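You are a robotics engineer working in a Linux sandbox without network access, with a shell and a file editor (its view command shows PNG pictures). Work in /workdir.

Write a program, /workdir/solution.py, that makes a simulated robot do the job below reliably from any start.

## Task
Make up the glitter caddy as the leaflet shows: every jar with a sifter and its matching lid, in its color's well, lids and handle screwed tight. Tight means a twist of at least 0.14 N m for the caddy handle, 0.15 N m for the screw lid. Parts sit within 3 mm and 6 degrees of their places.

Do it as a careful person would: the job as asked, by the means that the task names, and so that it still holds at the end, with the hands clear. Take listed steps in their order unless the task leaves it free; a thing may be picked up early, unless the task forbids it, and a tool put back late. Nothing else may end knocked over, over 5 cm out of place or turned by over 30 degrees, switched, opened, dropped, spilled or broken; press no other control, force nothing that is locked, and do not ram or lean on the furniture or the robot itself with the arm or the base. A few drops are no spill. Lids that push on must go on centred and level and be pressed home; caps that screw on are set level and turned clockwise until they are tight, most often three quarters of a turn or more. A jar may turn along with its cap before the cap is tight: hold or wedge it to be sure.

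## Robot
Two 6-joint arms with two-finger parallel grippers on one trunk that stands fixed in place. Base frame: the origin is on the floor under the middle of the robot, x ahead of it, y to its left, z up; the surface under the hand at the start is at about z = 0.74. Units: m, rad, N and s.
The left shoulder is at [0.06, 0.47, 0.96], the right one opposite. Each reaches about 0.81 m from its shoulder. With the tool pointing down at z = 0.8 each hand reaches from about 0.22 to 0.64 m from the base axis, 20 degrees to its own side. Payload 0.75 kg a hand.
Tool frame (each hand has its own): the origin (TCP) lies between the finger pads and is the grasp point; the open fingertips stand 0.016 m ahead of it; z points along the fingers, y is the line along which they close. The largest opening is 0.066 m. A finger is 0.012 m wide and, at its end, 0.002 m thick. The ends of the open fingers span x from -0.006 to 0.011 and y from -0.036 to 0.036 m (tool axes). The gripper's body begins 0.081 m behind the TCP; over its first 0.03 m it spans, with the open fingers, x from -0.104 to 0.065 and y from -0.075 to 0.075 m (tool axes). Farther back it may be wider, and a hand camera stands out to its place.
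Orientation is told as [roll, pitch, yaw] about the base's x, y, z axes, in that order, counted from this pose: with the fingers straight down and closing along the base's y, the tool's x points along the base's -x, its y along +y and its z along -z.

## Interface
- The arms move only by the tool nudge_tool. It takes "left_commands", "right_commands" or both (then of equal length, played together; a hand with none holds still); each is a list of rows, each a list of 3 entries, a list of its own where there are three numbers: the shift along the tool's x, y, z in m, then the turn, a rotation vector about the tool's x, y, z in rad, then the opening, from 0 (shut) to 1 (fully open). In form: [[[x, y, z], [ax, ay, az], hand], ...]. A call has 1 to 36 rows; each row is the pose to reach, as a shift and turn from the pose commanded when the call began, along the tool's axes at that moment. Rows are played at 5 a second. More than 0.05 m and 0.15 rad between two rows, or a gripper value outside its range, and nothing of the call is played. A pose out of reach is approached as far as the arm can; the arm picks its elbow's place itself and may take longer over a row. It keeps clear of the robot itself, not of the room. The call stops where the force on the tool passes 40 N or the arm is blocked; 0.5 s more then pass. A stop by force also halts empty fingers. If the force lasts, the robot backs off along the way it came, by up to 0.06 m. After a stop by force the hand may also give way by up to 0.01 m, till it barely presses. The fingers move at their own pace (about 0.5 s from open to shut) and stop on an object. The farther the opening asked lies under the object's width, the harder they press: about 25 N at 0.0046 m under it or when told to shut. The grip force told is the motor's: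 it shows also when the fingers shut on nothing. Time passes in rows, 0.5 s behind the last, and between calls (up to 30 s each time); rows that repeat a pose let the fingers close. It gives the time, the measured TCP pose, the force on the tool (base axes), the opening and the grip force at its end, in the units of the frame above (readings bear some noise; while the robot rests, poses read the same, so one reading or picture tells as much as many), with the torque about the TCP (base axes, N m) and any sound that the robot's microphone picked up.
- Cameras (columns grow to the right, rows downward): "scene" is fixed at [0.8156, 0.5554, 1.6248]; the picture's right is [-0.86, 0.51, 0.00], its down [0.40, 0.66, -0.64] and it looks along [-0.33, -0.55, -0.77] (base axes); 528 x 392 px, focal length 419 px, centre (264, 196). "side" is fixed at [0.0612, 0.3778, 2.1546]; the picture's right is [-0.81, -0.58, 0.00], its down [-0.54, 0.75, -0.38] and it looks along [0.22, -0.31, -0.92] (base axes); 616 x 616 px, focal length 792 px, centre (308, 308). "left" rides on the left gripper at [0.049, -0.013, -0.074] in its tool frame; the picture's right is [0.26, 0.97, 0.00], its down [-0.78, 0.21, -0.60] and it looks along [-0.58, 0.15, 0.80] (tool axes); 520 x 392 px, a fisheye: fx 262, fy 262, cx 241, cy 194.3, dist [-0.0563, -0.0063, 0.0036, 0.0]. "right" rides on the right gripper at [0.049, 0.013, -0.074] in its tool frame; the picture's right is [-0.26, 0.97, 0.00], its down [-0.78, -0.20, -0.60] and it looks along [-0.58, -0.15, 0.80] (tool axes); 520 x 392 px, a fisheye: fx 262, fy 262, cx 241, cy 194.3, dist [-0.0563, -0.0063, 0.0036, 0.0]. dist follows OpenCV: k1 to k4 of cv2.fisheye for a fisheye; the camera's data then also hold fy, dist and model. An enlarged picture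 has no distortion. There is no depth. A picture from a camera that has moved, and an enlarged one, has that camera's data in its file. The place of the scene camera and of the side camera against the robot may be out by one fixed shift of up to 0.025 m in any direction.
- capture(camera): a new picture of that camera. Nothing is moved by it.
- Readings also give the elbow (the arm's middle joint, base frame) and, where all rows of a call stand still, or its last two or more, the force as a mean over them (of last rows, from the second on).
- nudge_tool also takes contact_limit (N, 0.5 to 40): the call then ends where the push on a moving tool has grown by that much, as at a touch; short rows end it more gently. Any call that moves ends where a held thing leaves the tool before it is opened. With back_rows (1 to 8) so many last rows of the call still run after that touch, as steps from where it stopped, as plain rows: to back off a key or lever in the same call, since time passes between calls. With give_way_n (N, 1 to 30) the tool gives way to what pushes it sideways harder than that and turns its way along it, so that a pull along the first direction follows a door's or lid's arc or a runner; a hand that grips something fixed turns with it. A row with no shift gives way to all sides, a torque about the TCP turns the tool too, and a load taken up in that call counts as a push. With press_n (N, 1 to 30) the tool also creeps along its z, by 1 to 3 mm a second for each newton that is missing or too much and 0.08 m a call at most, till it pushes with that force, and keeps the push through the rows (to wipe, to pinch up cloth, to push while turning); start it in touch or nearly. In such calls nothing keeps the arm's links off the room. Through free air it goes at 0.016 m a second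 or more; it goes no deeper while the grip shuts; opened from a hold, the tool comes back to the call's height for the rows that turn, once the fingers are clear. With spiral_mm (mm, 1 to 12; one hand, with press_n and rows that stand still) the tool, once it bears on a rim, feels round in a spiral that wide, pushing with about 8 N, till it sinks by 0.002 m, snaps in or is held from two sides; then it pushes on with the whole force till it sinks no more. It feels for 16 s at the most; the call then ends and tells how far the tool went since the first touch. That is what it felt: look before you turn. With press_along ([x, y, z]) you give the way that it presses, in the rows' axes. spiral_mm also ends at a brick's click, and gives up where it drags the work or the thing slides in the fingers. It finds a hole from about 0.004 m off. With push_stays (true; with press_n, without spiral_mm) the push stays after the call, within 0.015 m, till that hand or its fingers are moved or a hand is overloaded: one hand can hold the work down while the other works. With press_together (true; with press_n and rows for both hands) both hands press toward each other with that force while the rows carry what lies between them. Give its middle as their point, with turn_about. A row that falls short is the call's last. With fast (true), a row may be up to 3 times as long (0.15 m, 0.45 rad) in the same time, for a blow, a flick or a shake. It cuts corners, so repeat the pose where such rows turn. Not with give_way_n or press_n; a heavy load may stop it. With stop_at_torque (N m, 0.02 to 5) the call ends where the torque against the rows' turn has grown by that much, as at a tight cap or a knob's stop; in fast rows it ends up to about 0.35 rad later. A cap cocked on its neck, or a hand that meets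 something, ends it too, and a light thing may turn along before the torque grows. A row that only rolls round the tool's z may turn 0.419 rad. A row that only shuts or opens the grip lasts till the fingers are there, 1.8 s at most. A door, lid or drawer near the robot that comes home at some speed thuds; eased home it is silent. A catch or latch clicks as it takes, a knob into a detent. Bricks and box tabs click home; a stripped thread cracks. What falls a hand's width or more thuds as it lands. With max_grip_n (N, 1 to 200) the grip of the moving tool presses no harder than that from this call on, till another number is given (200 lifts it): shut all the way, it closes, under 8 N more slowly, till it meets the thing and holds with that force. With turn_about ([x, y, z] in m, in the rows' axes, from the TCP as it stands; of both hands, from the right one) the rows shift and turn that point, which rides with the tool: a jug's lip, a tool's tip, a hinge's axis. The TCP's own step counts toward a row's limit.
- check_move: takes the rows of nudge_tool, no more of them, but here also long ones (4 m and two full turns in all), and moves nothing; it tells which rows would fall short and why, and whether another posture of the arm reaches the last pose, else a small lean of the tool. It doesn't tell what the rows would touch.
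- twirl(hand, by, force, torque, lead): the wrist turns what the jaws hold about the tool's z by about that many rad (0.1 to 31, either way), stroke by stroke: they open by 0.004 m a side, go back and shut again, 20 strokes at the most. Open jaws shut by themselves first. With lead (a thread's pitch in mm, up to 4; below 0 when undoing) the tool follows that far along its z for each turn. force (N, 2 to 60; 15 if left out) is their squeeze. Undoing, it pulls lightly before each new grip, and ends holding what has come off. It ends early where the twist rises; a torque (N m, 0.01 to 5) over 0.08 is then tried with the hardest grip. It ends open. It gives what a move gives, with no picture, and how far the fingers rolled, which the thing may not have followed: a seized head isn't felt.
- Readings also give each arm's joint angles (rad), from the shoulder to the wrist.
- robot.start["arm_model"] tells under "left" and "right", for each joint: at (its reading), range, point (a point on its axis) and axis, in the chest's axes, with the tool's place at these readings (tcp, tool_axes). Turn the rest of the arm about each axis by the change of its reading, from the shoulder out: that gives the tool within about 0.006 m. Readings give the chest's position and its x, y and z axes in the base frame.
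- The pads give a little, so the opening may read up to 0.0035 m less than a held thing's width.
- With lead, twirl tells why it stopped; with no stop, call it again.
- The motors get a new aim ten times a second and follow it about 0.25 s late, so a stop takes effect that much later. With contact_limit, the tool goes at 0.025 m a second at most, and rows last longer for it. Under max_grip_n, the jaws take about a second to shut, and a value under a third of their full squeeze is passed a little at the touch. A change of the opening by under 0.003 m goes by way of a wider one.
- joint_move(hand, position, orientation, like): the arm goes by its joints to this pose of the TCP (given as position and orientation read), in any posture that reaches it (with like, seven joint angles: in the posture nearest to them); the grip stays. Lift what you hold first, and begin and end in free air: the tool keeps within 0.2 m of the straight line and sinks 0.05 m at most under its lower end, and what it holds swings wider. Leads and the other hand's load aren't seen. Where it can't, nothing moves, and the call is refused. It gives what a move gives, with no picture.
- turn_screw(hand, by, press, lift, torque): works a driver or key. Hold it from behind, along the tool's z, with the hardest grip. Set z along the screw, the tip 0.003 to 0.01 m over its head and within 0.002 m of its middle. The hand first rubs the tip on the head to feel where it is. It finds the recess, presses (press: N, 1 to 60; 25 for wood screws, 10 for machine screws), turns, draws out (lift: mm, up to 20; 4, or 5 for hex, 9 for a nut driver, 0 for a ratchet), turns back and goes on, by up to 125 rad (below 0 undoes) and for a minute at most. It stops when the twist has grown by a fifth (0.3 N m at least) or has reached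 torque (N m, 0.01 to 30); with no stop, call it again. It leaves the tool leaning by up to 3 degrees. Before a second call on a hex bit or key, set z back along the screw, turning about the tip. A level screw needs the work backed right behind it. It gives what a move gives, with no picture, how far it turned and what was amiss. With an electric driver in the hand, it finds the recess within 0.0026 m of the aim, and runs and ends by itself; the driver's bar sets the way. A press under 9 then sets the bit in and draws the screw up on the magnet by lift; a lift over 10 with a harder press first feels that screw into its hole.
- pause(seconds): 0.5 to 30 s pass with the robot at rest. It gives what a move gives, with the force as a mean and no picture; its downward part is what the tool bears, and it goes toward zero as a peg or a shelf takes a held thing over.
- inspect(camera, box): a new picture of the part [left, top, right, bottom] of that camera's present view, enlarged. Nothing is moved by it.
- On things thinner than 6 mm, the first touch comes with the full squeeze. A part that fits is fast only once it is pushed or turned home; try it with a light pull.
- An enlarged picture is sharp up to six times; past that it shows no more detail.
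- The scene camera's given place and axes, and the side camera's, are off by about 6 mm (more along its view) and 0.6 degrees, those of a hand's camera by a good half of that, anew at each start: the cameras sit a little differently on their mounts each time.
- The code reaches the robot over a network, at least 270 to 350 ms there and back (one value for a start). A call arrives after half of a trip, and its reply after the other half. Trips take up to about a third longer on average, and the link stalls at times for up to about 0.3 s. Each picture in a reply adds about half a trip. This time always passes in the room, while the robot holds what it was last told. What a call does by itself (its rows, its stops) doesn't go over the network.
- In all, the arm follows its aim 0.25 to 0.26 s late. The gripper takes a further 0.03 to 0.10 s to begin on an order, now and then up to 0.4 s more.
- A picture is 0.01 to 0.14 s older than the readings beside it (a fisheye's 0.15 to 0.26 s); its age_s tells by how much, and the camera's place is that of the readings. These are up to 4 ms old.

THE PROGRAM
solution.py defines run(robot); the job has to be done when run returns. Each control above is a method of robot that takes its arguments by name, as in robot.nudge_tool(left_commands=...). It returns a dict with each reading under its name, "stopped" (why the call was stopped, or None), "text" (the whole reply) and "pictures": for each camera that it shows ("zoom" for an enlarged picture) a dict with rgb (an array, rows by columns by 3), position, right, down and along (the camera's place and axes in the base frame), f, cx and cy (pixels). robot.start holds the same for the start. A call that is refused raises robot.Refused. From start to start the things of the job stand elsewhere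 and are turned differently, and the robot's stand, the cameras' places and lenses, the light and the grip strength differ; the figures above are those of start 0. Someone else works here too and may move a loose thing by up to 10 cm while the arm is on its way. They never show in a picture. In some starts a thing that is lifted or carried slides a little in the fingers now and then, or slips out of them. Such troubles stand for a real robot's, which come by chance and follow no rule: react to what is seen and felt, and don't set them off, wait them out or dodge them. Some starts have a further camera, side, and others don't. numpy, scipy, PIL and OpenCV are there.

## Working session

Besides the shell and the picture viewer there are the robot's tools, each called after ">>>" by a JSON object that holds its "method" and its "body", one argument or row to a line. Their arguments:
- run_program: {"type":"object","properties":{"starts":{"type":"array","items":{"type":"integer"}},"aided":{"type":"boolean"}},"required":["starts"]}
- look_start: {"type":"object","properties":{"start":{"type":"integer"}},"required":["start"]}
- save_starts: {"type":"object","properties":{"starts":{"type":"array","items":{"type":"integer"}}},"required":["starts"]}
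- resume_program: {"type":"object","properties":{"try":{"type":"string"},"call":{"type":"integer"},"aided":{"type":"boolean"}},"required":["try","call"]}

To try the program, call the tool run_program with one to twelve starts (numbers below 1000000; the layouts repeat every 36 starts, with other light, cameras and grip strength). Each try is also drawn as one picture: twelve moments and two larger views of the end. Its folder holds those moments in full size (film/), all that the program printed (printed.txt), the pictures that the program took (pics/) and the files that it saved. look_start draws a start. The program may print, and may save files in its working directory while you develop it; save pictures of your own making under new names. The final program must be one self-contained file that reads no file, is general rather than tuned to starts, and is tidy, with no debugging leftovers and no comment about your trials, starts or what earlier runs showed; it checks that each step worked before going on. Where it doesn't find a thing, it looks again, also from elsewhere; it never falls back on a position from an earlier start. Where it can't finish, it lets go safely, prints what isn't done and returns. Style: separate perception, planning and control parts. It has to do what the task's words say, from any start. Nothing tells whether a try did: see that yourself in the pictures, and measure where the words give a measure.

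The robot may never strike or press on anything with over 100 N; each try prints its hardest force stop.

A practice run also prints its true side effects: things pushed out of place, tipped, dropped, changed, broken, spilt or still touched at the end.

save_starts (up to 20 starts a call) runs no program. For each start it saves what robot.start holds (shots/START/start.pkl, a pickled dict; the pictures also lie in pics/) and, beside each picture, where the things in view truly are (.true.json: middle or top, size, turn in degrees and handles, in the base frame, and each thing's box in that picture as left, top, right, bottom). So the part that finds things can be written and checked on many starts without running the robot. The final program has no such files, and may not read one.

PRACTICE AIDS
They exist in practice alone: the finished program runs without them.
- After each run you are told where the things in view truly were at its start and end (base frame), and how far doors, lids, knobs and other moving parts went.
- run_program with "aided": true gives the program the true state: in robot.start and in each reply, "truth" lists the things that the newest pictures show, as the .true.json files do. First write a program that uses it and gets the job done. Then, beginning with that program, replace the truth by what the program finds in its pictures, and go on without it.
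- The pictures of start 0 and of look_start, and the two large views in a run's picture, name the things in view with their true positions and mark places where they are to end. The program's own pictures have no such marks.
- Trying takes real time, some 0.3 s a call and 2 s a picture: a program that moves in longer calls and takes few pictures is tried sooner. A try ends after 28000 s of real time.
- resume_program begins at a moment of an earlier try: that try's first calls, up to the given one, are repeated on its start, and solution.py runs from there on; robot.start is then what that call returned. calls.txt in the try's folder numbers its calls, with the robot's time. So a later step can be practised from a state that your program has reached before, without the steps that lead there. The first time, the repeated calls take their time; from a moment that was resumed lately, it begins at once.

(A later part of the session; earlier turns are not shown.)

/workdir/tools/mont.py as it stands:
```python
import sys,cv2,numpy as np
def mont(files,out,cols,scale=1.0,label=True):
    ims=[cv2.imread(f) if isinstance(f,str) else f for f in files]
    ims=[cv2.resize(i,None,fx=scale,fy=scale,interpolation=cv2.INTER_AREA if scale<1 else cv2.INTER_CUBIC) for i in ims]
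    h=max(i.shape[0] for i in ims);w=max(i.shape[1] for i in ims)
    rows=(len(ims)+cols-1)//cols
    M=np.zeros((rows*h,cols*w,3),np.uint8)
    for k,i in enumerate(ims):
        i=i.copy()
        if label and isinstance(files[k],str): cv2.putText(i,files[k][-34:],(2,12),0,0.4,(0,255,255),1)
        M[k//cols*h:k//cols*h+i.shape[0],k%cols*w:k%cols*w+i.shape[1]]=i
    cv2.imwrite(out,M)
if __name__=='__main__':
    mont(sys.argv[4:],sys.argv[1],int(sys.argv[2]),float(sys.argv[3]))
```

>>> {"method": "run_program", "body": {
  "starts": [2,9,10],
  "aided": true
}}

```text
start 2: the program ran to its end; ended at 96 s after 81 calls; force stops 0; side effects: none; picture: runs/005_start2/film.png
truly, at the start (base frame, m): caddy base middle [0.502, 0.011, 0.765], turned 100.0 degrees; sifter middle [0.58, 0.373, 0.756], turned 78.0 degrees; sealed glitter jar middle [0.475, 0.305, 0.776], turned -1.0 degrees; sifter middle [0.538, 0.194, 0.756], turned 125.0 degrees; sealed glitter jar middle [0.328, 0.178, 0.776], turned -64.0 degrees; sifter middle [0.341, 0.101, 0.756], turned 8.0 degrees; sealed glitter jar middle [0.375, 0.429, 0.776], turned -102.0 degrees; sifter middle [0.275, -0.097, 0.752], turned -19.0 degrees; sealed glitter jar middle [0.549, 0.277, 0.776], turned 96.0 degrees; sifter middle [0.478, -0.355, 0.756], turned -11.0 degrees; sealed glitter jar middle [0.316, 0.291, 0.776], turned -147.0 degrees; caddy handle middle [0.585, -0.206, 0.804], turned -2.0 degrees; screw lid middle [0.304, -0.197, 0.759], turned -91.0 degrees; screw lid middle [0.678, -0.254, 0.751], turned 163.0 degrees; screw lid middle [0.457, -0.251, 0.759], turned 124.0 degrees; screw lid middle [0.516, -0.442, 0.756], turned -22.0 degrees
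truly, at the end (base frame, m): caddy base middle [0.502, 0.011, 0.765], turned 100.0 degrees; sifter middle [0.58, 0.373, 0.756], turned 78.0 degrees; sealed glitter jar middle [0.475, 0.305, 0.776], turned -1.0 degrees; sifter middle [0.538, 0.194, 0.756], turned 125.0 degrees; sealed glitter jar middle [0.328, 0.178, 0.776], turned -64.0 degrees; sifter middle [0.341, 0.101, 0.756], turned 8.0 degrees; sealed glitter jar middle [0.375, 0.429, 0.776], turned -102.0 degrees; sifter middle [0.275, -0.097, 0.752], turned -19.0 degrees; sealed glitter jar middle [0.549, 0.277, 0.776], turned 96.0 degrees; sifter middle [0.478, -0.355, 0.756], turned -11.0 degrees; sealed glitter jar middle [0.316, 0.291, 0.776], turned -147.0 degrees; caddy handle middle [0.585, -0.206, 0.804], turned -2.0 degrees; screw lid middle [0.304, -0.197, 0.759], turned -91.0 degrees; screw lid middle [0.678, -0.254, 0.751], turned 163.0 degrees; screw lid middle [0.457, -0.251, 0.759], turned 124.0 degrees; screw lid middle [0.516, -0.442, 0.756], turned -22.0 degrees
ose from here)', 'right hand would fall short': 'row 1 (row 1: the arm is stretched; short by 0.134 m and 0.0 rad; no clear posture reaches the last pose from here)', 'truth': [{'name': 'caddy base', 'centre': [0.502, 0.011, 0.765], 'size': [0.194, 0.188, 0.034], 'yaw': 100.0, 'tilt': 0, 'foot_top_z': [0.748, 0.782]}, {'name': 'sifter', 'centre': [0.58, 0.373, 0.756], 'size': [0.036, 0.036, 0.016], 'yaw': 78.0, 'tilt': 0, 'foot_top_z': [0.748, 0.763]}, {'name': 'sealed glitter jar', 'centre': [0.475, 0.305, 0.776], 'size': [0.044, 0.044, 0.056], 'yaw': -1.0, 'tilt': 0, 'foot_top_z': [0.748, 0.804]}, {'name': 'sifter', 'centre': [0.538, 0.194, 0.756], 'size': [0.036, 0.036, 0.016], 'yaw': 125.0, 'tilt': 0, 'foot_top_z': [0.748, 0.763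]}, {'name': 'sealed glitter jar', 'centre': [0.328, 0.178, 0.776], 'size': [0.044, 0.044, 0.056], 'yaw': -64.0, 'tilt': 0, 'foot_top_z': [0.748, 0.804]}, {'name': 'sifter', 'centre': [0.341, 0.101, 0.756], 'size': [0.036, 0.036, 0.016], 'yaw': 8.0, 'tilt': 0, 'foot_top_z': [0.748, 0.763]}, {'name': 'sealed glitter jar', 'centre': [0.375, 0.429, 0.776], 'size': [0.044, 0.044, 0.056], 'yaw': -102.0, 'tilt': 0, 'foot_top_z': [0.748, 0.804]}, {'name': 'sifter', 'centre': [0.275, -0.097, 0.752], 'size': [0.036, 0.036, 0.016], 'yaw': -19.0, 'tilt': 22, 'foot_top_z': [0.737, 0.768]}, {'name': 'sealed glitter jar', 'centre': [0.549, 0.277, 0.776], 'size': [0.044, 0.044, 0.056], 'yaw': 96.0, 'tilt': 0, 'foot_top_z': [0.748, 0.804]}, {'name': 'sifter', 'centre': [0.478, -0.355, 0.756], 'size': [0.036, 0.036, 0.016], 'yaw': -11.0, 'tilt': 0, 'foot_top_z': [0.748, 0.763]}, {'name': 'sealed glitter jar', 'centre': [0.316, 0.291, 0.776], 'size': [0.044, 0.044, 0.056], 'yaw': -147.0, 'tilt': 0, 'foot_top_z': [0.748, 0.804]}, {'name': 'caddy handle', 'centre': [0.585, -0.206, 0.804], 'size': [0.034, 0.034, 0.112], 'yaw': -2.0, 'tilt': 0, 'foot_top_z': [0.748, 0.86]}, {'name': 'screw lid', 'centre': [0.304, -0.197, 0.759], 'size': [0.046, 0.046, 0.022], 'yaw': -91.0, 'tilt': 0, 'foot_top_z': [0.748, 0.77]}, {'name': 'screw lid', 'centre': [0.678, -0.254, 0.751], 'size': [0.046, 0.046, 0.022], 'yaw': 163.0, 'tilt': 0, 'foot_top_z': [0.74, 0.762]}, {'name': 'screw lid', 'centre': [0.457, -0.251, 0.759], 'size': [0.046, 0.046, 0.022], 'yaw': 124.0, 'tilt': 0, 'foot_top_z': [0.748, 0.77]}, {'name': 'screw lid', 'centre': [0.516, -0.442, 0.756], 'size': [0.046, 0.046, 0.022], 'yaw': -22.0, 'tilt': 15, 'foot_top_z': [0.738, 0.775]}], 'pictures': {}}

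start 9: the program ran to its end; ended at 92 s after 81 calls; force stops 0; side effects: none; picture: runs/005_start9/film.png
truly, at the start (base frame, m): caddy base middle [0.486, 0.0, 0.765], turned -90.0 degrees; sifter middle [0.421, 0.361, 0.756], turned 28.0 degrees; sealed glitter jar middle [0.526, 0.35, 0.776], turned 116.0 degrees; sifter middle [0.269, -0.219, 0.749], turned 44.0 degrees; sealed glitter jar middle [0.431, 0.446, 0.773], turned 27.0 degrees; sifter middle [0.269, 0.196, 0.749], turned -80.0 degrees; sealed glitter jar middle [0.469, 0.256, 0.776], turned 111.0 degrees; sifter middle [0.546, -0.289, 0.756], turned 6.0 degrees; sealed glitter jar middle [0.333, 0.272, 0.776], turned 101.0 degrees; sifter middle [0.385, -0.227, 0.756], turned -14.0 degrees; sealed glitter jar middle [0.354, 0.402, 0.776], turned -107.0 degrees; caddy handle middle [0.607, -0.387, 0.804], turned -73.0 degrees; screw lid middle [0.431, -0.29, 0.759], turned -169.0 degrees; screw lid middle [0.538, -0.411, 0.759], turned 59.0 degrees; screw lid middle [0.324, -0.028, 0.759], turned -116.0 degrees; screw lid middle [0.625, -0.265, 0.757], turned -161.0 degrees
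truly, at the end (base frame, m): caddy base middle [0.486, 0.0, 0.765], turned -90.0 degrees; sifter middle [0.421, 0.361, 0.756], turned 28.0 degrees; sealed glitter jar middle [0.526, 0.35, 0.776], turned 116.0 degrees; sifter middle [0.269, -0.219, 0.749], turned 44.0 degrees; sealed glitter jar middle [0.431, 0.446, 0.773], turned 27.0 degrees; sifter middle [0.269, 0.196, 0.749], turned -80.0 degrees; sealed glitter jar middle [0.469, 0.256, 0.776], turned 111.0 degrees; sifter middle [0.546, -0.289, 0.756], turned 6.0 degrees; sealed glitter jar middle [0.333, 0.272, 0.776], turned 101.0 degrees; sifter middle [0.385, -0.227, 0.756], turned -14.0 degrees; sealed glitter jar middle [0.354, 0.402, 0.776], turned -107.0 degrees; caddy handle middle [0.607, -0.387, 0.804], turned -73.0 degrees; screw lid middle [0.431, -0.29, 0.759], turned -169.0 degrees; screw lid middle [0.538, -0.411, 0.759], turned 59.0 degrees; screw lid middle [0.324, -0.028, 0.759], turned -116.0 degrees; screw lid middle [0.625, -0.265, 0.757], turned -161.0 degrees
pose from here)', 'right hand would fall short': 'row 1 (row 1: the arm is stretched; short by 0.134 m and 0.0 rad; no clear posture reaches the last pose from here)', 'truth': [{'name': 'caddy base', 'centre': [0.486, 0.0, 0.765], 'size': [0.194, 0.188, 0.034], 'yaw': -90.0, 'tilt': 0, 'foot_top_z': [0.748, 0.782]}, {'name': 'sifter', 'centre': [0.421, 0.361, 0.756], 'size': [0.036, 0.036, 0.016], 'yaw': 28.0, 'tilt': 0, 'foot_top_z': [0.748, 0.763]}, {'name': 'sealed glitter jar', 'centre': [0.526, 0.35, 0.776], 'size': [0.044, 0.044, 0.056], 'yaw': 116.0, 'tilt': 0, 'foot_top_z': [0.748, 0.804]}, {'name': 'sifter', 'centre': [0.269, -0.219, 0.749], 'size': [0.036, 0.036, 0.016], 'yaw': 44.0, 'tilt': 4, 'foot_top_z': [0.739, 0.758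]}, {'name': 'sealed glitter jar', 'centre': [0.431, 0.446, 0.773], 'size': [0.044, 0.044, 0.056], 'yaw': 27.0, 'tilt': 16, 'foot_top_z': [0.737, 0.808]}, {'name': 'sifter', 'centre': [0.269, 0.196, 0.749], 'size': [0.036, 0.036, 0.016], 'yaw': -80.0, 'tilt': 4, 'foot_top_z': [0.74, 0.758]}, {'name': 'sealed glitter jar', 'centre': [0.469, 0.256, 0.776], 'size': [0.044, 0.044, 0.056], 'yaw': 111.0, 'tilt': 0, 'foot_top_z': [0.748, 0.804]}, {'name': 'sifter', 'centre': [0.546, -0.289, 0.756], 'size': [0.036, 0.036, 0.016], 'yaw': 6.0, 'tilt': 0, 'foot_top_z': [0.748, 0.763]}, {'name': 'sealed glitter jar', 'centre': [0.333, 0.272, 0.776], 'size': [0.044, 0.044, 0.056], 'yaw': 101.0, 'tilt': 0, 'foot_top_z': [0.748, 0.804]}, {'name': 'sifter', 'centre': [0.385, -0.227, 0.756], 'size': [0.036, 0.036, 0.016], 'yaw': -14.0, 'tilt': 0, 'foot_top_z': [0.748, 0.763]}, {'name': 'sealed glitter jar', 'centre': [0.354, 0.402, 0.776], 'size': [0.044, 0.044, 0.056], 'yaw': -107.0, 'tilt': 0, 'foot_top_z': [0.748, 0.804]}, {'name': 'caddy handle', 'centre': [0.607, -0.387, 0.804], 'size': [0.034, 0.034, 0.112], 'yaw': -73.0, 'tilt': 0, 'foot_top_z': [0.748, 0.86]}, {'name': 'screw lid', 'centre': [0.431, -0.29, 0.759], 'size': [0.046, 0.046, 0.022], 'yaw': -169.0, 'tilt': 0, 'foot_top_z': [0.748, 0.77]}, {'name': 'screw lid', 'centre': [0.538, -0.411, 0.759], 'size': [0.046, 0.046, 0.022], 'yaw': 59.0, 'tilt': 0, 'foot_top_z': [0.748, 0.77]}, {'name': 'screw lid', 'centre': [0.324, -0.028, 0.759], 'size': [0.046, 0.046, 0.022], 'yaw': -116.0, 'tilt': 0, 'foot_top_z': [0.748, 0.77]}, {'name': 'screw lid', 'centre': [0.625, -0.265, 0.757], 'size': [0.046, 0.046, 0.022], 'yaw': -161.0, 'tilt': 15, 'foot_top_z': [0.738, 0.775]}], 'pictures': {}}

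start 10: the program ran to its end; ended at 95 s after 81 calls; force stops 0; side effects: none; picture: runs/005_start10/film.png
truly, at the start (base frame, m): caddy base middle [0.486, -0.05, 0.765], turned -90.0 degrees; sifter middle [0.28, 0.372, 0.754], turned 60.0 degrees; sealed glitter jar middle [0.528, 0.281, 0.776], turned -132.0 degrees; sifter middle [0.349, 0.217, 0.756], turned -116.0 degrees; sealed glitter jar middle [0.287, 0.084, 0.776], turned -48.0 degrees; sifter middle [0.443, -0.192, 0.756], turned -72.0 degrees; sealed glitter jar middle [0.268, 0.277, 0.772], turned -171.0 degrees; sifter middle [0.3, -0.198, 0.756], turned -23.0 degrees; sealed glitter jar middle [0.431, 0.225, 0.776], turned 146.0 degrees; sifter middle [0.29, -0.042, 0.756], turned -3.0 degrees; sealed glitter jar middle [0.489, 0.126, 0.776], turned -52.0 degrees; caddy handle middle [0.402, -0.542, 0.796], turned -18.0 degrees; screw lid middle [0.486, -0.43, 0.759], turned -71.0 degrees; screw lid middle [0.342, -0.381, 0.759], turned -174.0 degrees; screw lid middle [0.415, -0.288, 0.759], turned 154.0 degrees; screw lid middle [0.554, -0.298, 0.759], turned 114.0 degrees
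truly, at the end (base frame, m): caddy base middle [0.486, -0.05, 0.765], turned -90.0 degrees; sifter middle [0.28, 0.372, 0.754], turned 60.0 degrees; sealed glitter jar middle [0.528, 0.281, 0.776], turned -132.0 degrees; sifter middle [0.349, 0.217, 0.756], turned -116.0 degrees; sealed glitter jar middle [0.287, 0.084, 0.776], turned -48.0 degrees; sifter middle [0.443, -0.192, 0.756], turned -72.0 degrees; sealed glitter jar middle [0.268, 0.277, 0.772], turned -171.0 degrees; sifter middle [0.3, -0.198, 0.756], turned -23.0 degrees; sealed glitter jar middle [0.431, 0.225, 0.776], turned 146.0 degrees; sifter middle [0.29, -0.042, 0.756], turned -3.0 degrees; sealed glitter jar middle [0.489, 0.126, 0.776], turned -52.0 degrees; caddy handle middle [0.402, -0.542, 0.796], turned -18.0 degrees; screw lid middle [0.486, -0.43, 0.759], turned -71.0 degrees; screw lid middle [0.342, -0.381, 0.759], turned -174.0 degrees; screw lid middle [0.415, -0.288, 0.759], turned 154.0 degrees; screw lid middle [0.554, -0.298, 0.759], turned 114.0 degrees
e from here)', 'right hand would fall short': 'row 1 (row 1: the arm is stretched; short by 0.134 m and 0.0 rad; no clear posture reaches the last pose from here)', 'truth': [{'name': 'caddy base', 'centre': [0.486, -0.05, 0.765], 'size': [0.194, 0.188, 0.034], 'yaw': -90.0, 'tilt': 0, 'foot_top_z': [0.748, 0.782]}, {'name': 'sifter', 'centre': [0.28, 0.372, 0.754], 'size': [0.036, 0.036, 0.016], 'yaw': 60.0, 'tilt': 35, 'foot_top_z': [0.733, 0.775]}, {'name': 'sealed glitter jar', 'centre': [0.528, 0.281, 0.776], 'size': [0.044, 0.044, 0.056], 'yaw': -132.0, 'tilt': 0, 'foot_top_z': [0.748, 0.804]}, {'name': 'sifter', 'centre': [0.349, 0.217, 0.756], 'size': [0.036, 0.036, 0.016], 'yaw': -116.0, 'tilt': 0, 'foot_top_z': [0.748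, 0.763]}, {'name': 'sealed glitter jar', 'centre': [0.287, 0.084, 0.776], 'size': [0.044, 0.044, 0.056], 'yaw': -48.0, 'tilt': 0, 'foot_top_z': [0.748, 0.804]}, {'name': 'sifter', 'centre': [0.443, -0.192, 0.756], 'size': [0.036, 0.036, 0.016], 'yaw': -72.0, 'tilt': 0, 'foot_top_z': [0.748, 0.763]}, {'name': 'sealed glitter jar', 'centre': [0.268, 0.277, 0.772], 'size': [0.044, 0.044, 0.056], 'yaw': -171.0, 'tilt': 15, 'foot_top_z': [0.739, 0.806]}, {'name': 'sifter', 'centre': [0.3, -0.198, 0.756], 'size': [0.036, 0.036, 0.016], 'yaw': -23.0, 'tilt': 0, 'foot_top_z': [0.748, 0.763]}, {'name': 'sealed glitter jar', 'centre': [0.431, 0.225, 0.776], 'size': [0.044, 0.044, 0.056], 'yaw': 146.0, 'tilt': 0, 'foot_top_z': [0.748, 0.804]}, {'name': 'sifter', 'centre': [0.29, -0.042, 0.756], 'size': [0.036, 0.036, 0.016], 'yaw': -3.0, 'tilt': 0, 'foot_top_z': [0.748, 0.763]}, {'name': 'sealed glitter jar', 'centre': [0.489, 0.126, 0.776], 'size': [0.044, 0.044, 0.056], 'yaw': -52.0, 'tilt': 0, 'foot_top_z': [0.748, 0.804]}, {'name': 'caddy handle', 'centre': [0.402, -0.542, 0.796], 'size': [0.034, 0.034, 0.112], 'yaw': -18.0, 'tilt': 0, 'foot_top_z': [0.74, 0.852]}, {'name': 'screw lid', 'centre': [0.486, -0.43, 0.759], 'size': [0.046, 0.046, 0.022], 'yaw': -71.0, 'tilt': 0, 'foot_top_z': [0.748, 0.77]}, {'name': 'screw lid', 'centre': [0.342, -0.381, 0.759], 'size': [0.046, 0.046, 0.022], 'yaw': -174.0, 'tilt': 0, 'foot_top_z': [0.748, 0.77]}, {'name': 'screw lid', 'centre': [0.415, -0.288, 0.759], 'size': [0.046, 0.046, 0.022], 'yaw': 154.0, 'tilt': 0, 'foot_top_z': [0.748, 0.77]}, {'name': 'screw lid', 'centre': [0.554, -0.298, 0.759], 'size': [0.046, 0.046, 0.022], 'yaw': 114.0, 'tilt': 0, 'foot_top_z': [0.748, 0.77]}], 'pictures': {}}
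```

```bash
cd /workdir; ls runs runs/*_start9; cut -c1-250 runs/*_start9/printed.txt
```

```text
runs:
003_start2
005_start10
005_start2
005_start9

runs/005_start9:
calls.txt
film
film.png
log.pkl
pics
printed.txt
solution.py
go 3.1s left t 2.9 p [ 301.5  448.8 1000. ] dp [ 1.5 -1.2  0. ] dR [-0.8  -0.23 -0.  ] F [ 4.8 -0.7  1.1] T [ 0.02 -0.18 -0.01] gap 66.0 0.1  
jm 1.4s right t 4.1 p [ 396.  -252.2  974.2] dp [-4.  -2.2 -5.8] dR [-0.8   0.98 -0.22] F [-5.3 -3.2 -0.9] T [-0.06  0.15 -0.01] gap 66.0 0.0  
snap 1.3 []
go 2.5s right t 6.8 p [ 397.1 -251.7  974.3] dp [-2.9 -1.7 -5.7] dR [-0.7   1.   -0.23] F [-3.1 -2.3 -0.2] T [-0.09  0.07 -0.05] gap 66.0 0.2  
snap 1.5 []
go 2.3s right t 9.5 p [ 397.3 -251.5  974.4] dp [-2.7 -1.5 -5.6] dR [-0.71  0.9  -0.18] F [-0.8 -0.6  0.3] T [-0.07  0.12  0.01] gap 66.0 0.0  
snap 1.3 []
go 2.6s right t 12.1 p [ 398.3 -250.8  974.3] dp [-1.7 -0.8 -5.7] dR [-0.51  0.63 -0.34] F [-0.6  0.5  1.5] T [-0.14  0.15  0.01] gap 66.0 0.2  
snap 1.8 []
go 2.5s right t 14.8 p [ 397.2 -251.2  974.3] dp [-2.8 -1.2 -5.7] dR [-0.66  0.95  0.57] F [-1.4 -1.1  0.5] T [-0.11  0.11  0.02] gap 66.0 0.1  
snap 1.2 []
go 2.4s right t 17.5 p [ 397.8 -250.2  974.2] dp [-2.2 -0.2 -5.8] dR [-0.46  0.84  0.63] F [-0.2  1.4  1.2] T [-0.13  0.12  0.03] gap 66.0 0.1  
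snap 1.7 []
go 2.3s right t 20.1 p [ 398.1 -450.6  942.6] dp [-1.9 -0.6 -7.4] dR [-0.08  1.2  -0.23] F [ 3.6  0.4 -0.3] T [ 0.04 -0.05 -0.01] gap 66.0 0.2  
snap 1.2 []
go 1.6s right t 22.1 p [ 544.  -449.5  942.3] dp [-6.   0.5 -7.7] dR [-0.02  0.8  -0.17] F [-7.9  0.9 -2.2] T [ 0.07 -0.08 -0.01] gap 66.0 0.0  
snap 1.2 []
go 2.3s right t 24.8 p [ 301.5 -450.4  945.9] dp [ 1.5 -0.4 -4.1] dR [-0.08  0.58  0.06] F [ 5.   0.4 -0.3] T [ 0.03 -0.19  0.07] gap 66.0 0.1  
snap 1.3 []
go 2.4s right t 27.7 p [ 296.7 -154.4  943.6] dp [-3.3 -4.4 -6.4] dR [-0.88  0.59  0.11] F [-4.  -4.6 -1.3] T [ 0.1 -0.1  0. ] gap 66.0 0.0  
snap 1.2 []
go 1.8s right t 29.8 p [ 447.5 -101.3  940.1] dp [-2.5 -1.3 -9.9] dR [-0.87  0.77 -0.12] F [-7.2 -8.1 -0.6] T [ 0.07 -0.06  0.01] gap 66.0 0.0  
snap 1.2 []
go 1.5s right t 31.4 p [ 448.4 -100.5  897.3] dp [-1.6 -0.5 -2.7] dR [-0.47  0.37 -0.06] F [0.4 1.3 3.2] T [-0.11  0.11 -0.05] gap 66.0 0.0  
snap 1.2 []
go 1.4s right t 33.0 p [ 448.7 -100.1  857. ] dp [-1.3 -0.1 -3. ] dR [-0.47  0.37  0.06] F [1.9 0.8 3.4] T [-0.09  0.11  0.01] gap 66.0 0.1  
snap 1.1 []
go 1.6s right t 35.0 p [ 446.8 -101.7  925.7] dp [ -3.2  -1.7 -24.3] dR [-2.01  1.95  0.03] F [ 1.5  2.  -4.6] T [ 0.11 -0.11 -0.01] gap 66.0 0.1  
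snap 1.1 []
go 4.7s right t 40.0 p [ 449.  -101.2  929.9] dp [ -1.   -1.2 -20.1] dR [-1.53  1.55  0.44] F [ 7.   6.6 -1.1] T [-0.02 -0.02  0.01] gap 66.0 0.1  
snap 1.2 []
go 2.6s right t 42.7 p [ 449.1 -101.1  930.3] dp [ -0.9  -1.1 -19.7] dR [-1.44  1.41  0.28] F [9.1 9.1 0.7] T [-0.14  0.17 -0.02] gap 66.0 0.1  
snap 1.2 []
go 2.5s right t 45.3 p [ 448.6 -101.3  931.1] dp [ -1.4  -1.3 -18.9] dR [-1.43  1.47 -0.07] F [ 1.8  2.6 -1.7] T [ 0.06 -0.18  0.02] gap 66.0 0.1  
snap 1.1 []
go 5.1s right t 49.8 p [ 448.5 -100.6  931.5] dp [ -1.5  -0.6 -18.5] dR [-1.72  1.52 -0.26] F [7.3 7.5 0.5] T [-0.11  0.11 -0.01] gap 66.0 0.0  
snap 1.1 []
go 2.2s right t 52.0 p [ 400.8 -246.6  966.4] dp [  0.8   3.4 -13.6] dR [-0.84  1.19  0.08] F [8.5 5.3 0.4] T [ 0.11 -0.07  0.  ] gap 66.0 0.1  
snap 1.6 []
go 1.6s right t 53.9 p [ 399.9 -249.8  969.7] dp [ -0.1   0.2 -10.3] dR [-1.08  1.44  0.28] F [7.7 5.5 0.6] T [-0.16  0.05  0.01] gap 66.0 0.1  
snap 1.2 []
go 1.4s right t 55.4 p [ 399.7 -250.1  969.1] dp [ -2.3  -0.1 -10.9] dR [-1.08  1.44  0.28] F [5.2 2.5 0.6] T [-0.1   0.08 -0.01] gap 66.0 0.1  
snap 1.1 []
go 1.3s right t 56.8 p [ 400.5 -251.4  969.4] dp [ -3.5  -1.4 -10.6] dR [-0.99  1.36  0.17] F [-0.8 -1.8 -2.1] T [-0.03 -0.04 -0.02] gap 66.0 0.1  
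snap 1.2 []
go 1.4s right t 58.2 p [ 400.6 -251.3  969.7] dp [ -1.4  -1.3 -10.3] dR [-0.99  1.36  0.17] F [ 2.5  2.2 -1.4] T [-0.02 -0.02  0.  ] gap 66.0 0.0  
snap 1.3 []
go 1.2s right t 59.7 p [ 400.2 -251.5  969. ] dp [  0.2  -1.5 -11. ] dR [-0.99  1.36  0.17] F [7.9 4.9 0. ] T [-0.11  0.13 -0.01] gap 66.0 0.1  
snap 1.2 []
go 1.4s right t 61.2 p [ 399.2 -251.8  968.6] dp [  1.2  -1.8 -11.4] dR [-1.08  1.44  0.17] F [8.  4.7 0.9] T [-0.11  0.13  0.05] gap 66.0 0.1  
snap 1.2 []
go 1.7s right t 63.2 p [ 398.9 -251.8  968.6] dp [  0.9  -1.8 -11.4] dR [-1.08  1.44  0.17] F [6.7 4.7 0.8] T [-0.13  0.1   0.03] gap 66.0 0.0  
go 1.7s right t 64.3 p [ 398.6 -251.1  968.5] dp [  0.6  -2.1 -11.5] dR [-1.08  1.44  0.17] F [4.  2.9 0.1] T [-0.09  0.08  0.02] gap 66.0 0.1  
go 1.2s right t 65.3 p [ 397.8 -250.3  969.1] dp [ -0.2  -2.3 -10.9] dR [-1.08  1.44  0.17] F [ 4.8  2.3 -0.8] T [-0.08  0.04  0.06] gap 66.0 0.1  
go 1.3s right t 66.3 p [ 397.4 -249.4  968.9] dp [ -0.6  -2.4 -11.1] dR [-1.08  1.44  0.17] F [ 3.8  1.7 -0.9] T [-0.07  0.01  0.02] gap 66.0 0.0  
go 1.1s right t 67.3 p [ 396.9 -248.8  969. ] dp [ -1.1  -2.8 -11. ] dR [-1.04  1.4   0.17] F [-0.2 -0.3 -1.9] T [ 0.   -0.06  0.02] gap 66.0 0.1  
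go 1.0s right t 68.3 p [ 396.7 -248.2  969.4] dp [ -1.3  -3.2 -10.6] dR [-1.04  1.4   0.17] F [-0.5 -0.5 -2.8] T [ 0.03 -0.11  0.04] gap 66.0 0.0  
go 1.3s right t 69.3 p [ 396.2 -247.1  969.5] dp [ -1.8  -3.1 -10.5] dR [-0.95  1.32  0.17] F [-3.3 -2.1 -3.9] T [ 0.06 -0.15  0.03] gap 66.0 0.0  
go 1.1s right t 70.4 p [ 396.3 -247.   969.7] dp [ -1.7  -2.  -10.3] dR [-0.95  1.32  0.17] F [-0.1 -0.2 -1.2] T [-0.02  0.    0.  ] gap 66.0 0.1  
go 1.0s right t 71.4 p [ 396.3 -246.9  969.9] dp [ -1.7  -0.9 -10.1] dR [-0.95  1.32  0.17] F [ 1.6  1.6 -0.5] T [-0.05  0.    0.02] gap 66.0 0.0  
go 1.0s right t 72.5 p [ 396.4 -247.   969.9] dp [ -1.6   0.  -10.1] dR [-0.95  1.32  0.23] F [ 2.5  2.5 -0.7] T [-0.02 -0.03  0.  ] gap 66.0 0.0  
go 1.1s right t 73.5 p [ 396.7 -247.6  970. ] dp [ -1.3   0.4 -10. ] dR [-0.95  1.32  0.23] F [3.9 3.3 0.6] T [-0.05  0.04 -0.01] gap 66.0 0.0  
go 1.3s right t 74.5 p [ 397.  -248.1  970.1] dp [-1.   0.9 -9.9] dR [-0.95  1.32  0.23] F [4.1 3.6 0.1] T [-0.04  0.05  0.02] gap 66.0 0.1  
go 1.0s right t 75.5 p [ 397.1 -249.   970.1] dp [-0.9  1.  -9.9] dR [-0.87  1.24  0.28] F [ 5.   2.7 -0.2] T [-0.06  0.05 -0.01] gap 66.0 0.1  
go 1.0s right t 76.5 p [ 398.  -249.9  970.1] dp [ 0.   1.1 -9.9] dR [-0.95  1.32  0.17] F [6.9 5.3 1.4] T [-0.08  0.05 -0.02] gap 66.0 0.0  
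go 1.0s right t 77.5 p [ 397.5 -250.6  969.5] dp [ -0.5   1.4 -10.5] dR [-1.    1.36  0.28] F [7.4 5.  1.2] T [-0.12  0.1  -0.03] gap 66.0 0.0  
go 1.1s right t 78.5 p [ 397.5 -251.3  969.5] dp [ -0.5   0.7 -11.5] dR [-1.04  1.4   0.17] F [ 4.6  3.4 -0.3] T [ 0.04 -0.07 -0.02] gap 66.0 0.1  
go 1.3s right t 79.6 p [ 397.5 -251.4  969.6] dp [ -0.5   0.6 -12.4] dR [-1.04  1.4   0.17] F [ 5.6  3.6 -0.1] T [ 0.02 -0.07  0.04] gap 66.0 0.0  
go 1.1s right t 80.6 p [ 397.2 -251.6  969.9] dp [ -0.8   0.4 -13.1] dR [-1.04  1.4   0.17] F [ 5.   3.4 -1.7] T [ 0.08 -0.16 -0.01] gap 66.0 0.0  
go 1.2s right t 81.6 p [ 396.6 -252.   970. ] dp [ -1.4   0.  -14. ] dR [-1.16  1.68  0.16] F [ 1.9  1.9 -2.7] T [ 0.06 -0.21 -0.04] gap 66.0 0.0  
go 0.9s right t 82.6 p [ 396.1 -252.4  970.4] dp [ -1.9  -0.4 -14.6] dR [-1.2   1.72  0.16] F [ 2.1  1.7 -4. ] T [ 0.07 -0.17 -0.02] gap 66.0 0.1  
go 1.0s right t 83.6 p [ 395.9 -252.9  971. ] dp [ -2.1  -0.9 -15. ] dR [-1.2   1.72  0.16] F [ 1.5  1.  -2.9] T [ 0.09 -0.13  0.02] gap 66.0 0.0  
go 1.3s right t 84.6 p [ 395.8 -253.   971.4] dp [ -2.2  -1.  -13.6] dR [-1.2   1.72  0.16] F [ 2.6  3.  -2.5] T [-0.02 -0.01  0.02] gap 66.0 0.2  
go 1.0s right t 85.6 p [ 395.8 -253.   971.4] dp [ -2.2  -1.  -12.6] dR [-1.2   1.72  0.16] F [ 3.5  2.3 -1.9] T [-0.06  0.08  0.01] gap 66.0 0.0  
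go 1.0s right t 86.6 p [ 396.8 -252.2  971.6] dp [ -1.2  -0.2 -11.4] dR [-1.    1.52  0.17] F [ 5.3  2.8 -0.8] T [-0.13  0.1  -0.02] gap 66.0 0.0  
go 1.0s right t 87.6 p [ 397.1 -252.   971.6] dp [ -0.9   0.  -10.4] dR [-1.04  1.4   0.17] F [4.1 2.3 0.9] T [-0.1   0.1  -0.01] gap 66.0 0.1  
go 1.1s right t 88.7 p [ 397.5 -251.7  971.6] dp [-0.5  0.3 -9.4] dR [-0.91  1.28  0.11] F [4.8 3.6 0.6] T [-0.09  0.18 -0.03] gap 66.0 0.1  
go 1.3s right t 89.7 p [ 397.4 -251.8  971.6] dp [-0.6  0.2 -8.4] dR [-0.91  1.28  0.11] F [5.3 3.9 1.2] T [-0.08  0.12 -0.03] gap 66.0 0.0  
go 1.3s right t 90.7 p [ 397.7 -251.9  970.8] dp [-0.3  0.1 -8.2] dR [-0.79  1.16  0.17] F [6.1 3.5 2.1] T [-0.09  0.15 -0.04] gap 66.0 0.0  
go 1.0s right t 91.7 p [ 397.9 -251.7  970.6] dp [-0.1  0.3 -7.4] dR [-0.7   1.    0.17] F [4.  3.8 1.8] T [-0.09  0.14 -0.01] gap 66.0 0.0  
{'stopped': None, 'text': 'right hand would fall short: row 1 (row 1: the arm is stretched; short by 0.134 m and 0.0 rad; no clear posture reaches the last pose from here)', 'right hand would fall short': 'row 1 (row 1: the arm is stretched; short by
```

```bash
cd /workdir; cat > tools/kin.py <<'E'
import numpy as np
from scipy.spatial.transform import Rotation as Rot
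from scipy.optimize import least_squares
def rv(v): return Rot.from_rotvec(v).as_matrix()
def lg(R): return Rot.from_matrix(R).as_rotvec()
class Kin:
    def __init__(s,m):
        s.i=[0,1,3,4,5,6]
        s.at=np.array(m['at'])[s.i];s.pt=np.array(m['point'])[s.i]+[0,0,.96];s.ax=np.array(m['axis'])[s.i];s.ax/=np.linalg.norm(s.ax,axis=1)[:,None]
        s.tcp=np.array(m['tcp'])+[0,0,.96];s.R=Rot.from_matrix(np.array(m['tool_axes']).T).as_matrix()
    def fk(s,q,full=False):
        R=np.eye(3);t=np.zeros(3);A=[];P=[]
        for k in range(6):
            A.append(R@s.ax[k]);P.append(R@s.pt[k]+t)
            Rk=rv(s.ax[k]*(q[k]-s.at[k]));t=t+R@(s.pt[k]-Rk@s.pt[k]);R=R@Rk
        if full: return R@s.tcp+t,R@s.R,np.array(A),np.array(P)
        return R@s.tcp+t,R@s.R
    def ik(s,p,R,q):
        q=np.array(q,float)
        for _ in range(30):
            p0,R0,A,P=s.fk(q,True)
            J=np.r_[np.cross(A,p0-P).T,A.T]
            e=np.r_[p-p0,lg(R@R0.T)]
            q+=np.linalg.solve(J.T@J+1e-6*np.eye(6),J.T@e)
        return q
def proj(c,R,t,P):
    d=(P-t)@R
    if c.get('model')=='fisheye':
        r=np.hypot(d[:,0],d[:,1]);th=np.arctan2(r,d[:,2]);k=c['dist']
        td=th*(1+k[0]*th**2+k[1]*th**4+k[2]*th**6)
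        return np.c_[c['cx']+c['f']*td*d[:,0]/r,c['cy']+c['fy']*td*d[:,1]/r]
    return np.c_[c['cx']+c['f']*d[:,0]/d[:,2],c['cy']+c['f']*d[:,1]/d[:,2]]
E
cat > tools/a1.py <<'E'
import sys,pickle;sys.path.insert(0,'tools')
from kin import *
np.set_printoptions(precision=1,suppress=True,linewidth=220,sign=' ',floatmode='fixed')
for s in sys.argv[1:]:
    log,am=pickle.load(open(f'runs/005_start{s}/log.pkl','rb'))
    K=Kin(am['right'])
    for e in log[:21]:
        c=e['cam'];q=e['q'][K.i]
        T=[t for t in e['truth'] if 'box' in t and 'caddy' not in t['name']]
        if not T: print(e['truth'][:2]);break
        bx=[t['box'] if isinstance(t['box'],list) else t['box']['right'] for t in T]
        P=np.array([t['centre'] for t in T]); uv=np.array([[(b[0]+b[2])/2,(b[1]+b[3])/2] for b in bx])
        R0=np.c_[c['right'],c['down'],c['along']]
        f=lambda x: np.r_[(proj(c,rv(x[:3])@R0,e['p']+rv(x[:3])@(c['position']-e['p'])+x[3:],P)-uv).ravel(),x[3:]*30]
        r=least_squares(f,np.zeros(6),loss='soft_l1',f_scale=1);r=least_squares(f,r.x,loss='cauchy',f_scale=.7)
        p,R=K.fk(q);qc=K.ik(e['cp'],e['cR'],q)
        print(len(T),'q',np.degrees(q).round().astype(int),'rotW',np.degrees(r.x[:3]),'rotT',np.degrees(e['R'].T@r.x[:3]),'tcp',r.x[3:]*1000,'%.2f'%np.median(abs(r.fun)),'fk %.1f'%(np.linalg.norm(p-e['p'])*1000),'dq',np.degrees(q-qc))
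    print(e['R'].T@(c['position']-e['p'])*1000)
E
python3 tools/a1.py 9 10
```

```text
[{'name': 'caddy base', 'centre': [0.486, 0.0, 0.765], 'size': [0.194, 0.188, 0.034], 'yaw': -90.0, 'tilt': 0, 'foot_top_z': [0.748, 0.782]}, {'name': 'sifter', 'centre': [0.421, 0.361, 0.756], 'size': [0.036, 0.036, 0.016], 'yaw': 28.0, 'tilt': 0, 'foot_top_z': [0.748, 0.763]}]
[ 48.1  12.3 -74.3]
[{'name': 'caddy base', 'centre': [0.486, -0.05, 0.765], 'size': [0.194, 0.188, 0.034], 'yaw': -90.0, 'tilt': 0, 'foot_top_z': [0.748, 0.782]}, {'name': 'sifter', 'centre': [0.28, 0.372, 0.754], 'size': [0.036, 0.036, 0.016], 'yaw': 60.0, 'tilt': 35, 'foot_top_z': [0.733, 0.775]}]
[ 48.0  12.7 -73.7]
```

```bash
cd /workdir; ls runs/005_start9/pics | head -20; python3 tools/mont.py view/a.png 3 1.15 runs/005_start9/pics/0{03,07,13}_right.png runs/005_start10/pics/0{03,09,15}_right.png runs/005_start2/pics/0{02,11,16}_right.png
```

```text
000_left.json
000_left.png
000_right.json
000_right.png
000_scene.json
000_scene.png
000_side.json
000_side.png
003_right.json
003_right.png
006_right.json
006_right.png
008_right.json
008_right.png
011_right.json
011_right.png
013_right.json
013_right.png
016_right.json
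016_right.png[ WARN:0@0.015] global loadsave.cpp:275 findDecoder imread_('runs/005_start9/pics/007_right.png'): can't open/read file: check file path/integrity
[ WARN:0@0.028] global loadsave.cpp:275 findDecoder imread_('runs/005_start10/pics/009_right.png'): can't open/read file: check file path/integrity
[ WARN:0@0.028] global loadsave.cpp:275 findDecoder imread_('runs/005_start10/pics/015_right.png'): can't open/read file: check file path/integrity
[ WARN:0@0.028] global loadsave.cpp:275 findDecoder imread_('runs/005_start2/pics/002_right.png'): can't open/read file: check file path/integrity
Traceback (most recent call last):
  File "/workdir/tools/mont.py", line 14, in <module>
    mont(sys.argv[4:],sys.argv[1],int(sys.argv[2]),float(sys.argv[3]))
    ~~~~^^^^^^^^^^^^^^^^^^^^^^^^^^^^^^^^^^^^^^^^^^^^^^^^^^^^^^^^^^^^^^
  File "/workdir/tools/mont.py", line 4, in mont
    ims=[cv2.resize(i,None,fx=scale,fy=scale,interpolation=cv2.INTER_AREA if scale<1 else cv2.INTER_CUBIC) for i in ims]
         ~~~~~~~~~~^^^^^^^^^^^^^^^^^^^^^^^^^^^^^^^^^^^^^^^^^^^^^^^^^^^^^^^^^^^^^^^^^^^^^^^^^^^^^^^^^^^^^^^
cv2.error: OpenCV(4.12.0) /io/opencv/modules/imgproc/src/resize.cpp:4208: error: (-215:Assertion failed) !ssize.empty() in function 'resize'
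```

View /workdir/view/a.png

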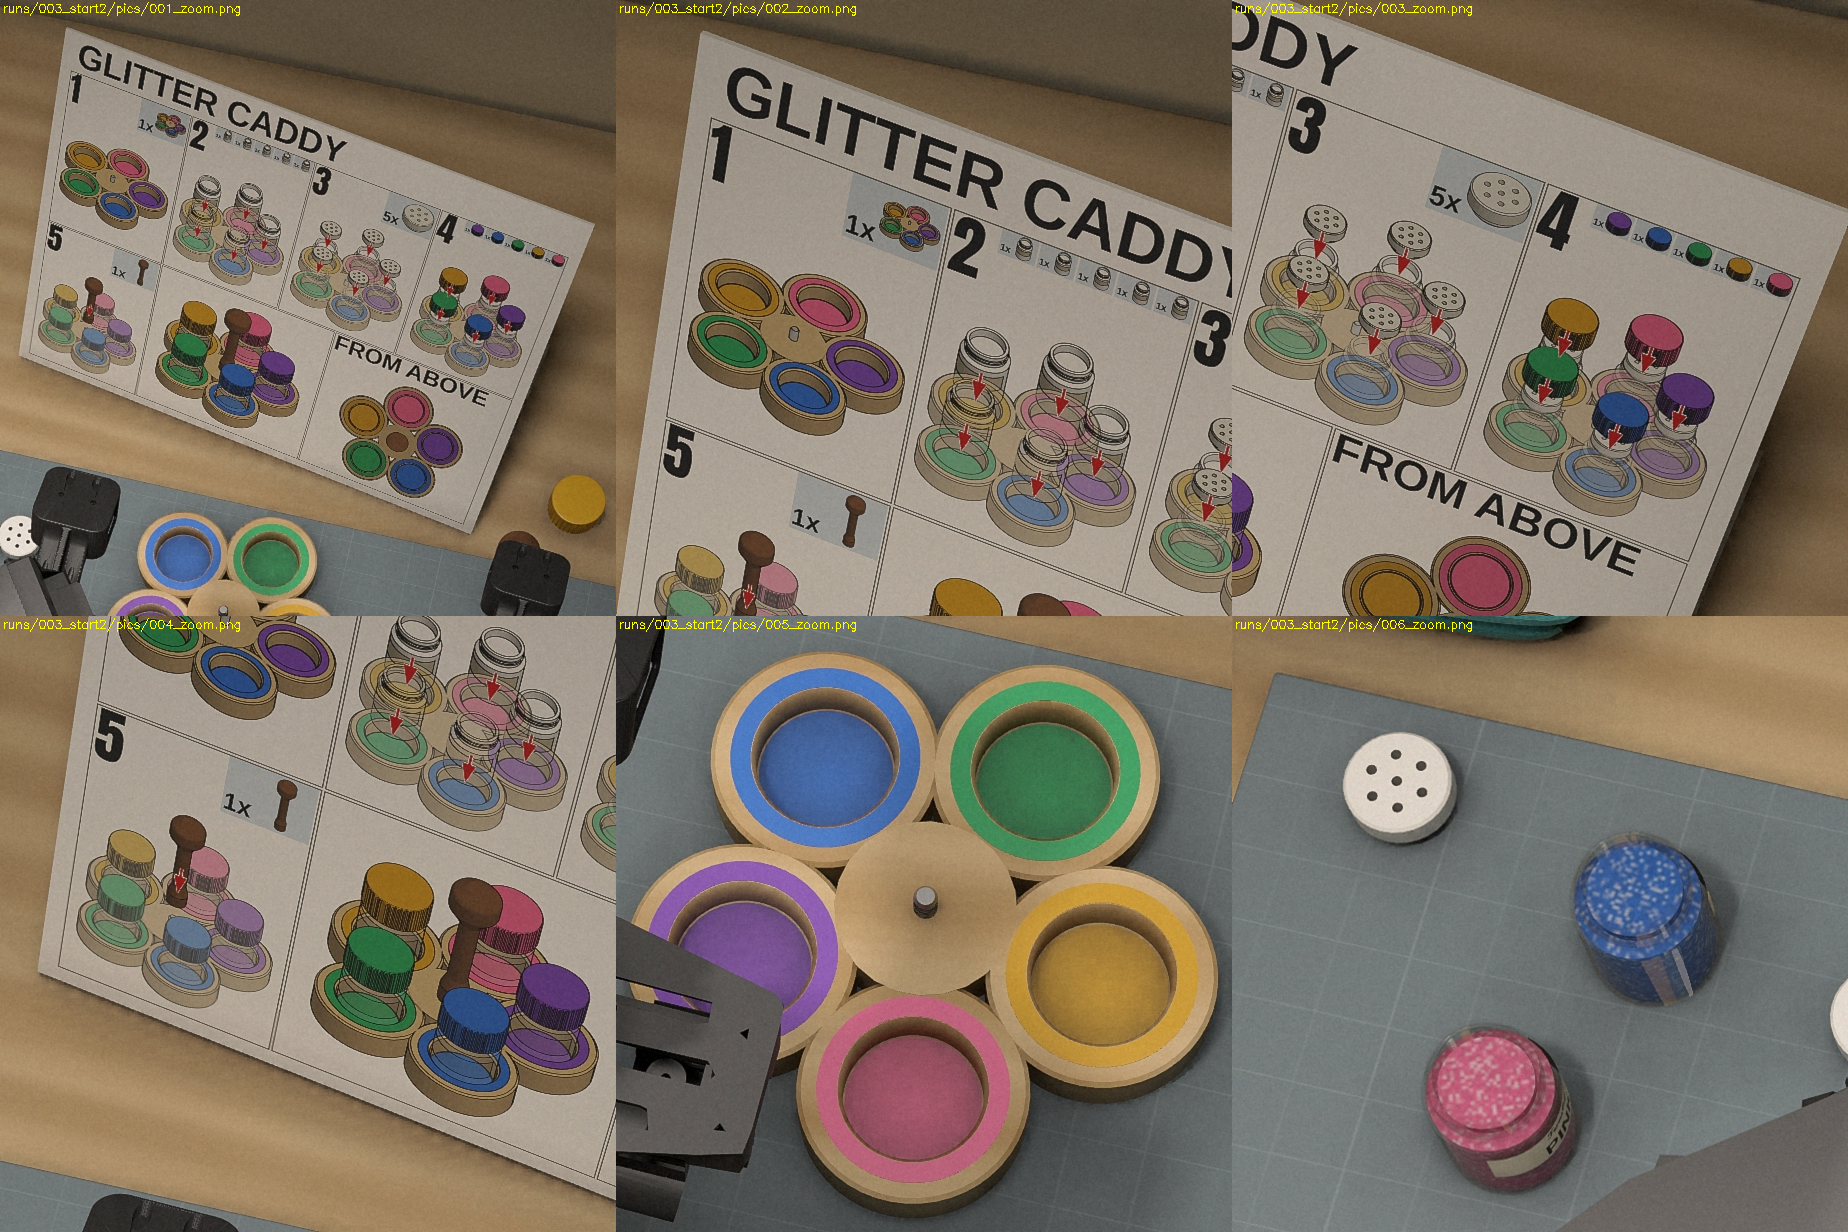

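```bash
cd /workdir; rm view/a.png; python3 tools/mont.py view/a.png 3 1 $(ls runs/005_start9/pics/*_right.png | sed -n '2p;4p;13p') $(ls runs/005_start10/pics/*_right.png | sed -n '3p;9p;14p')
```

```text
(no output)
```

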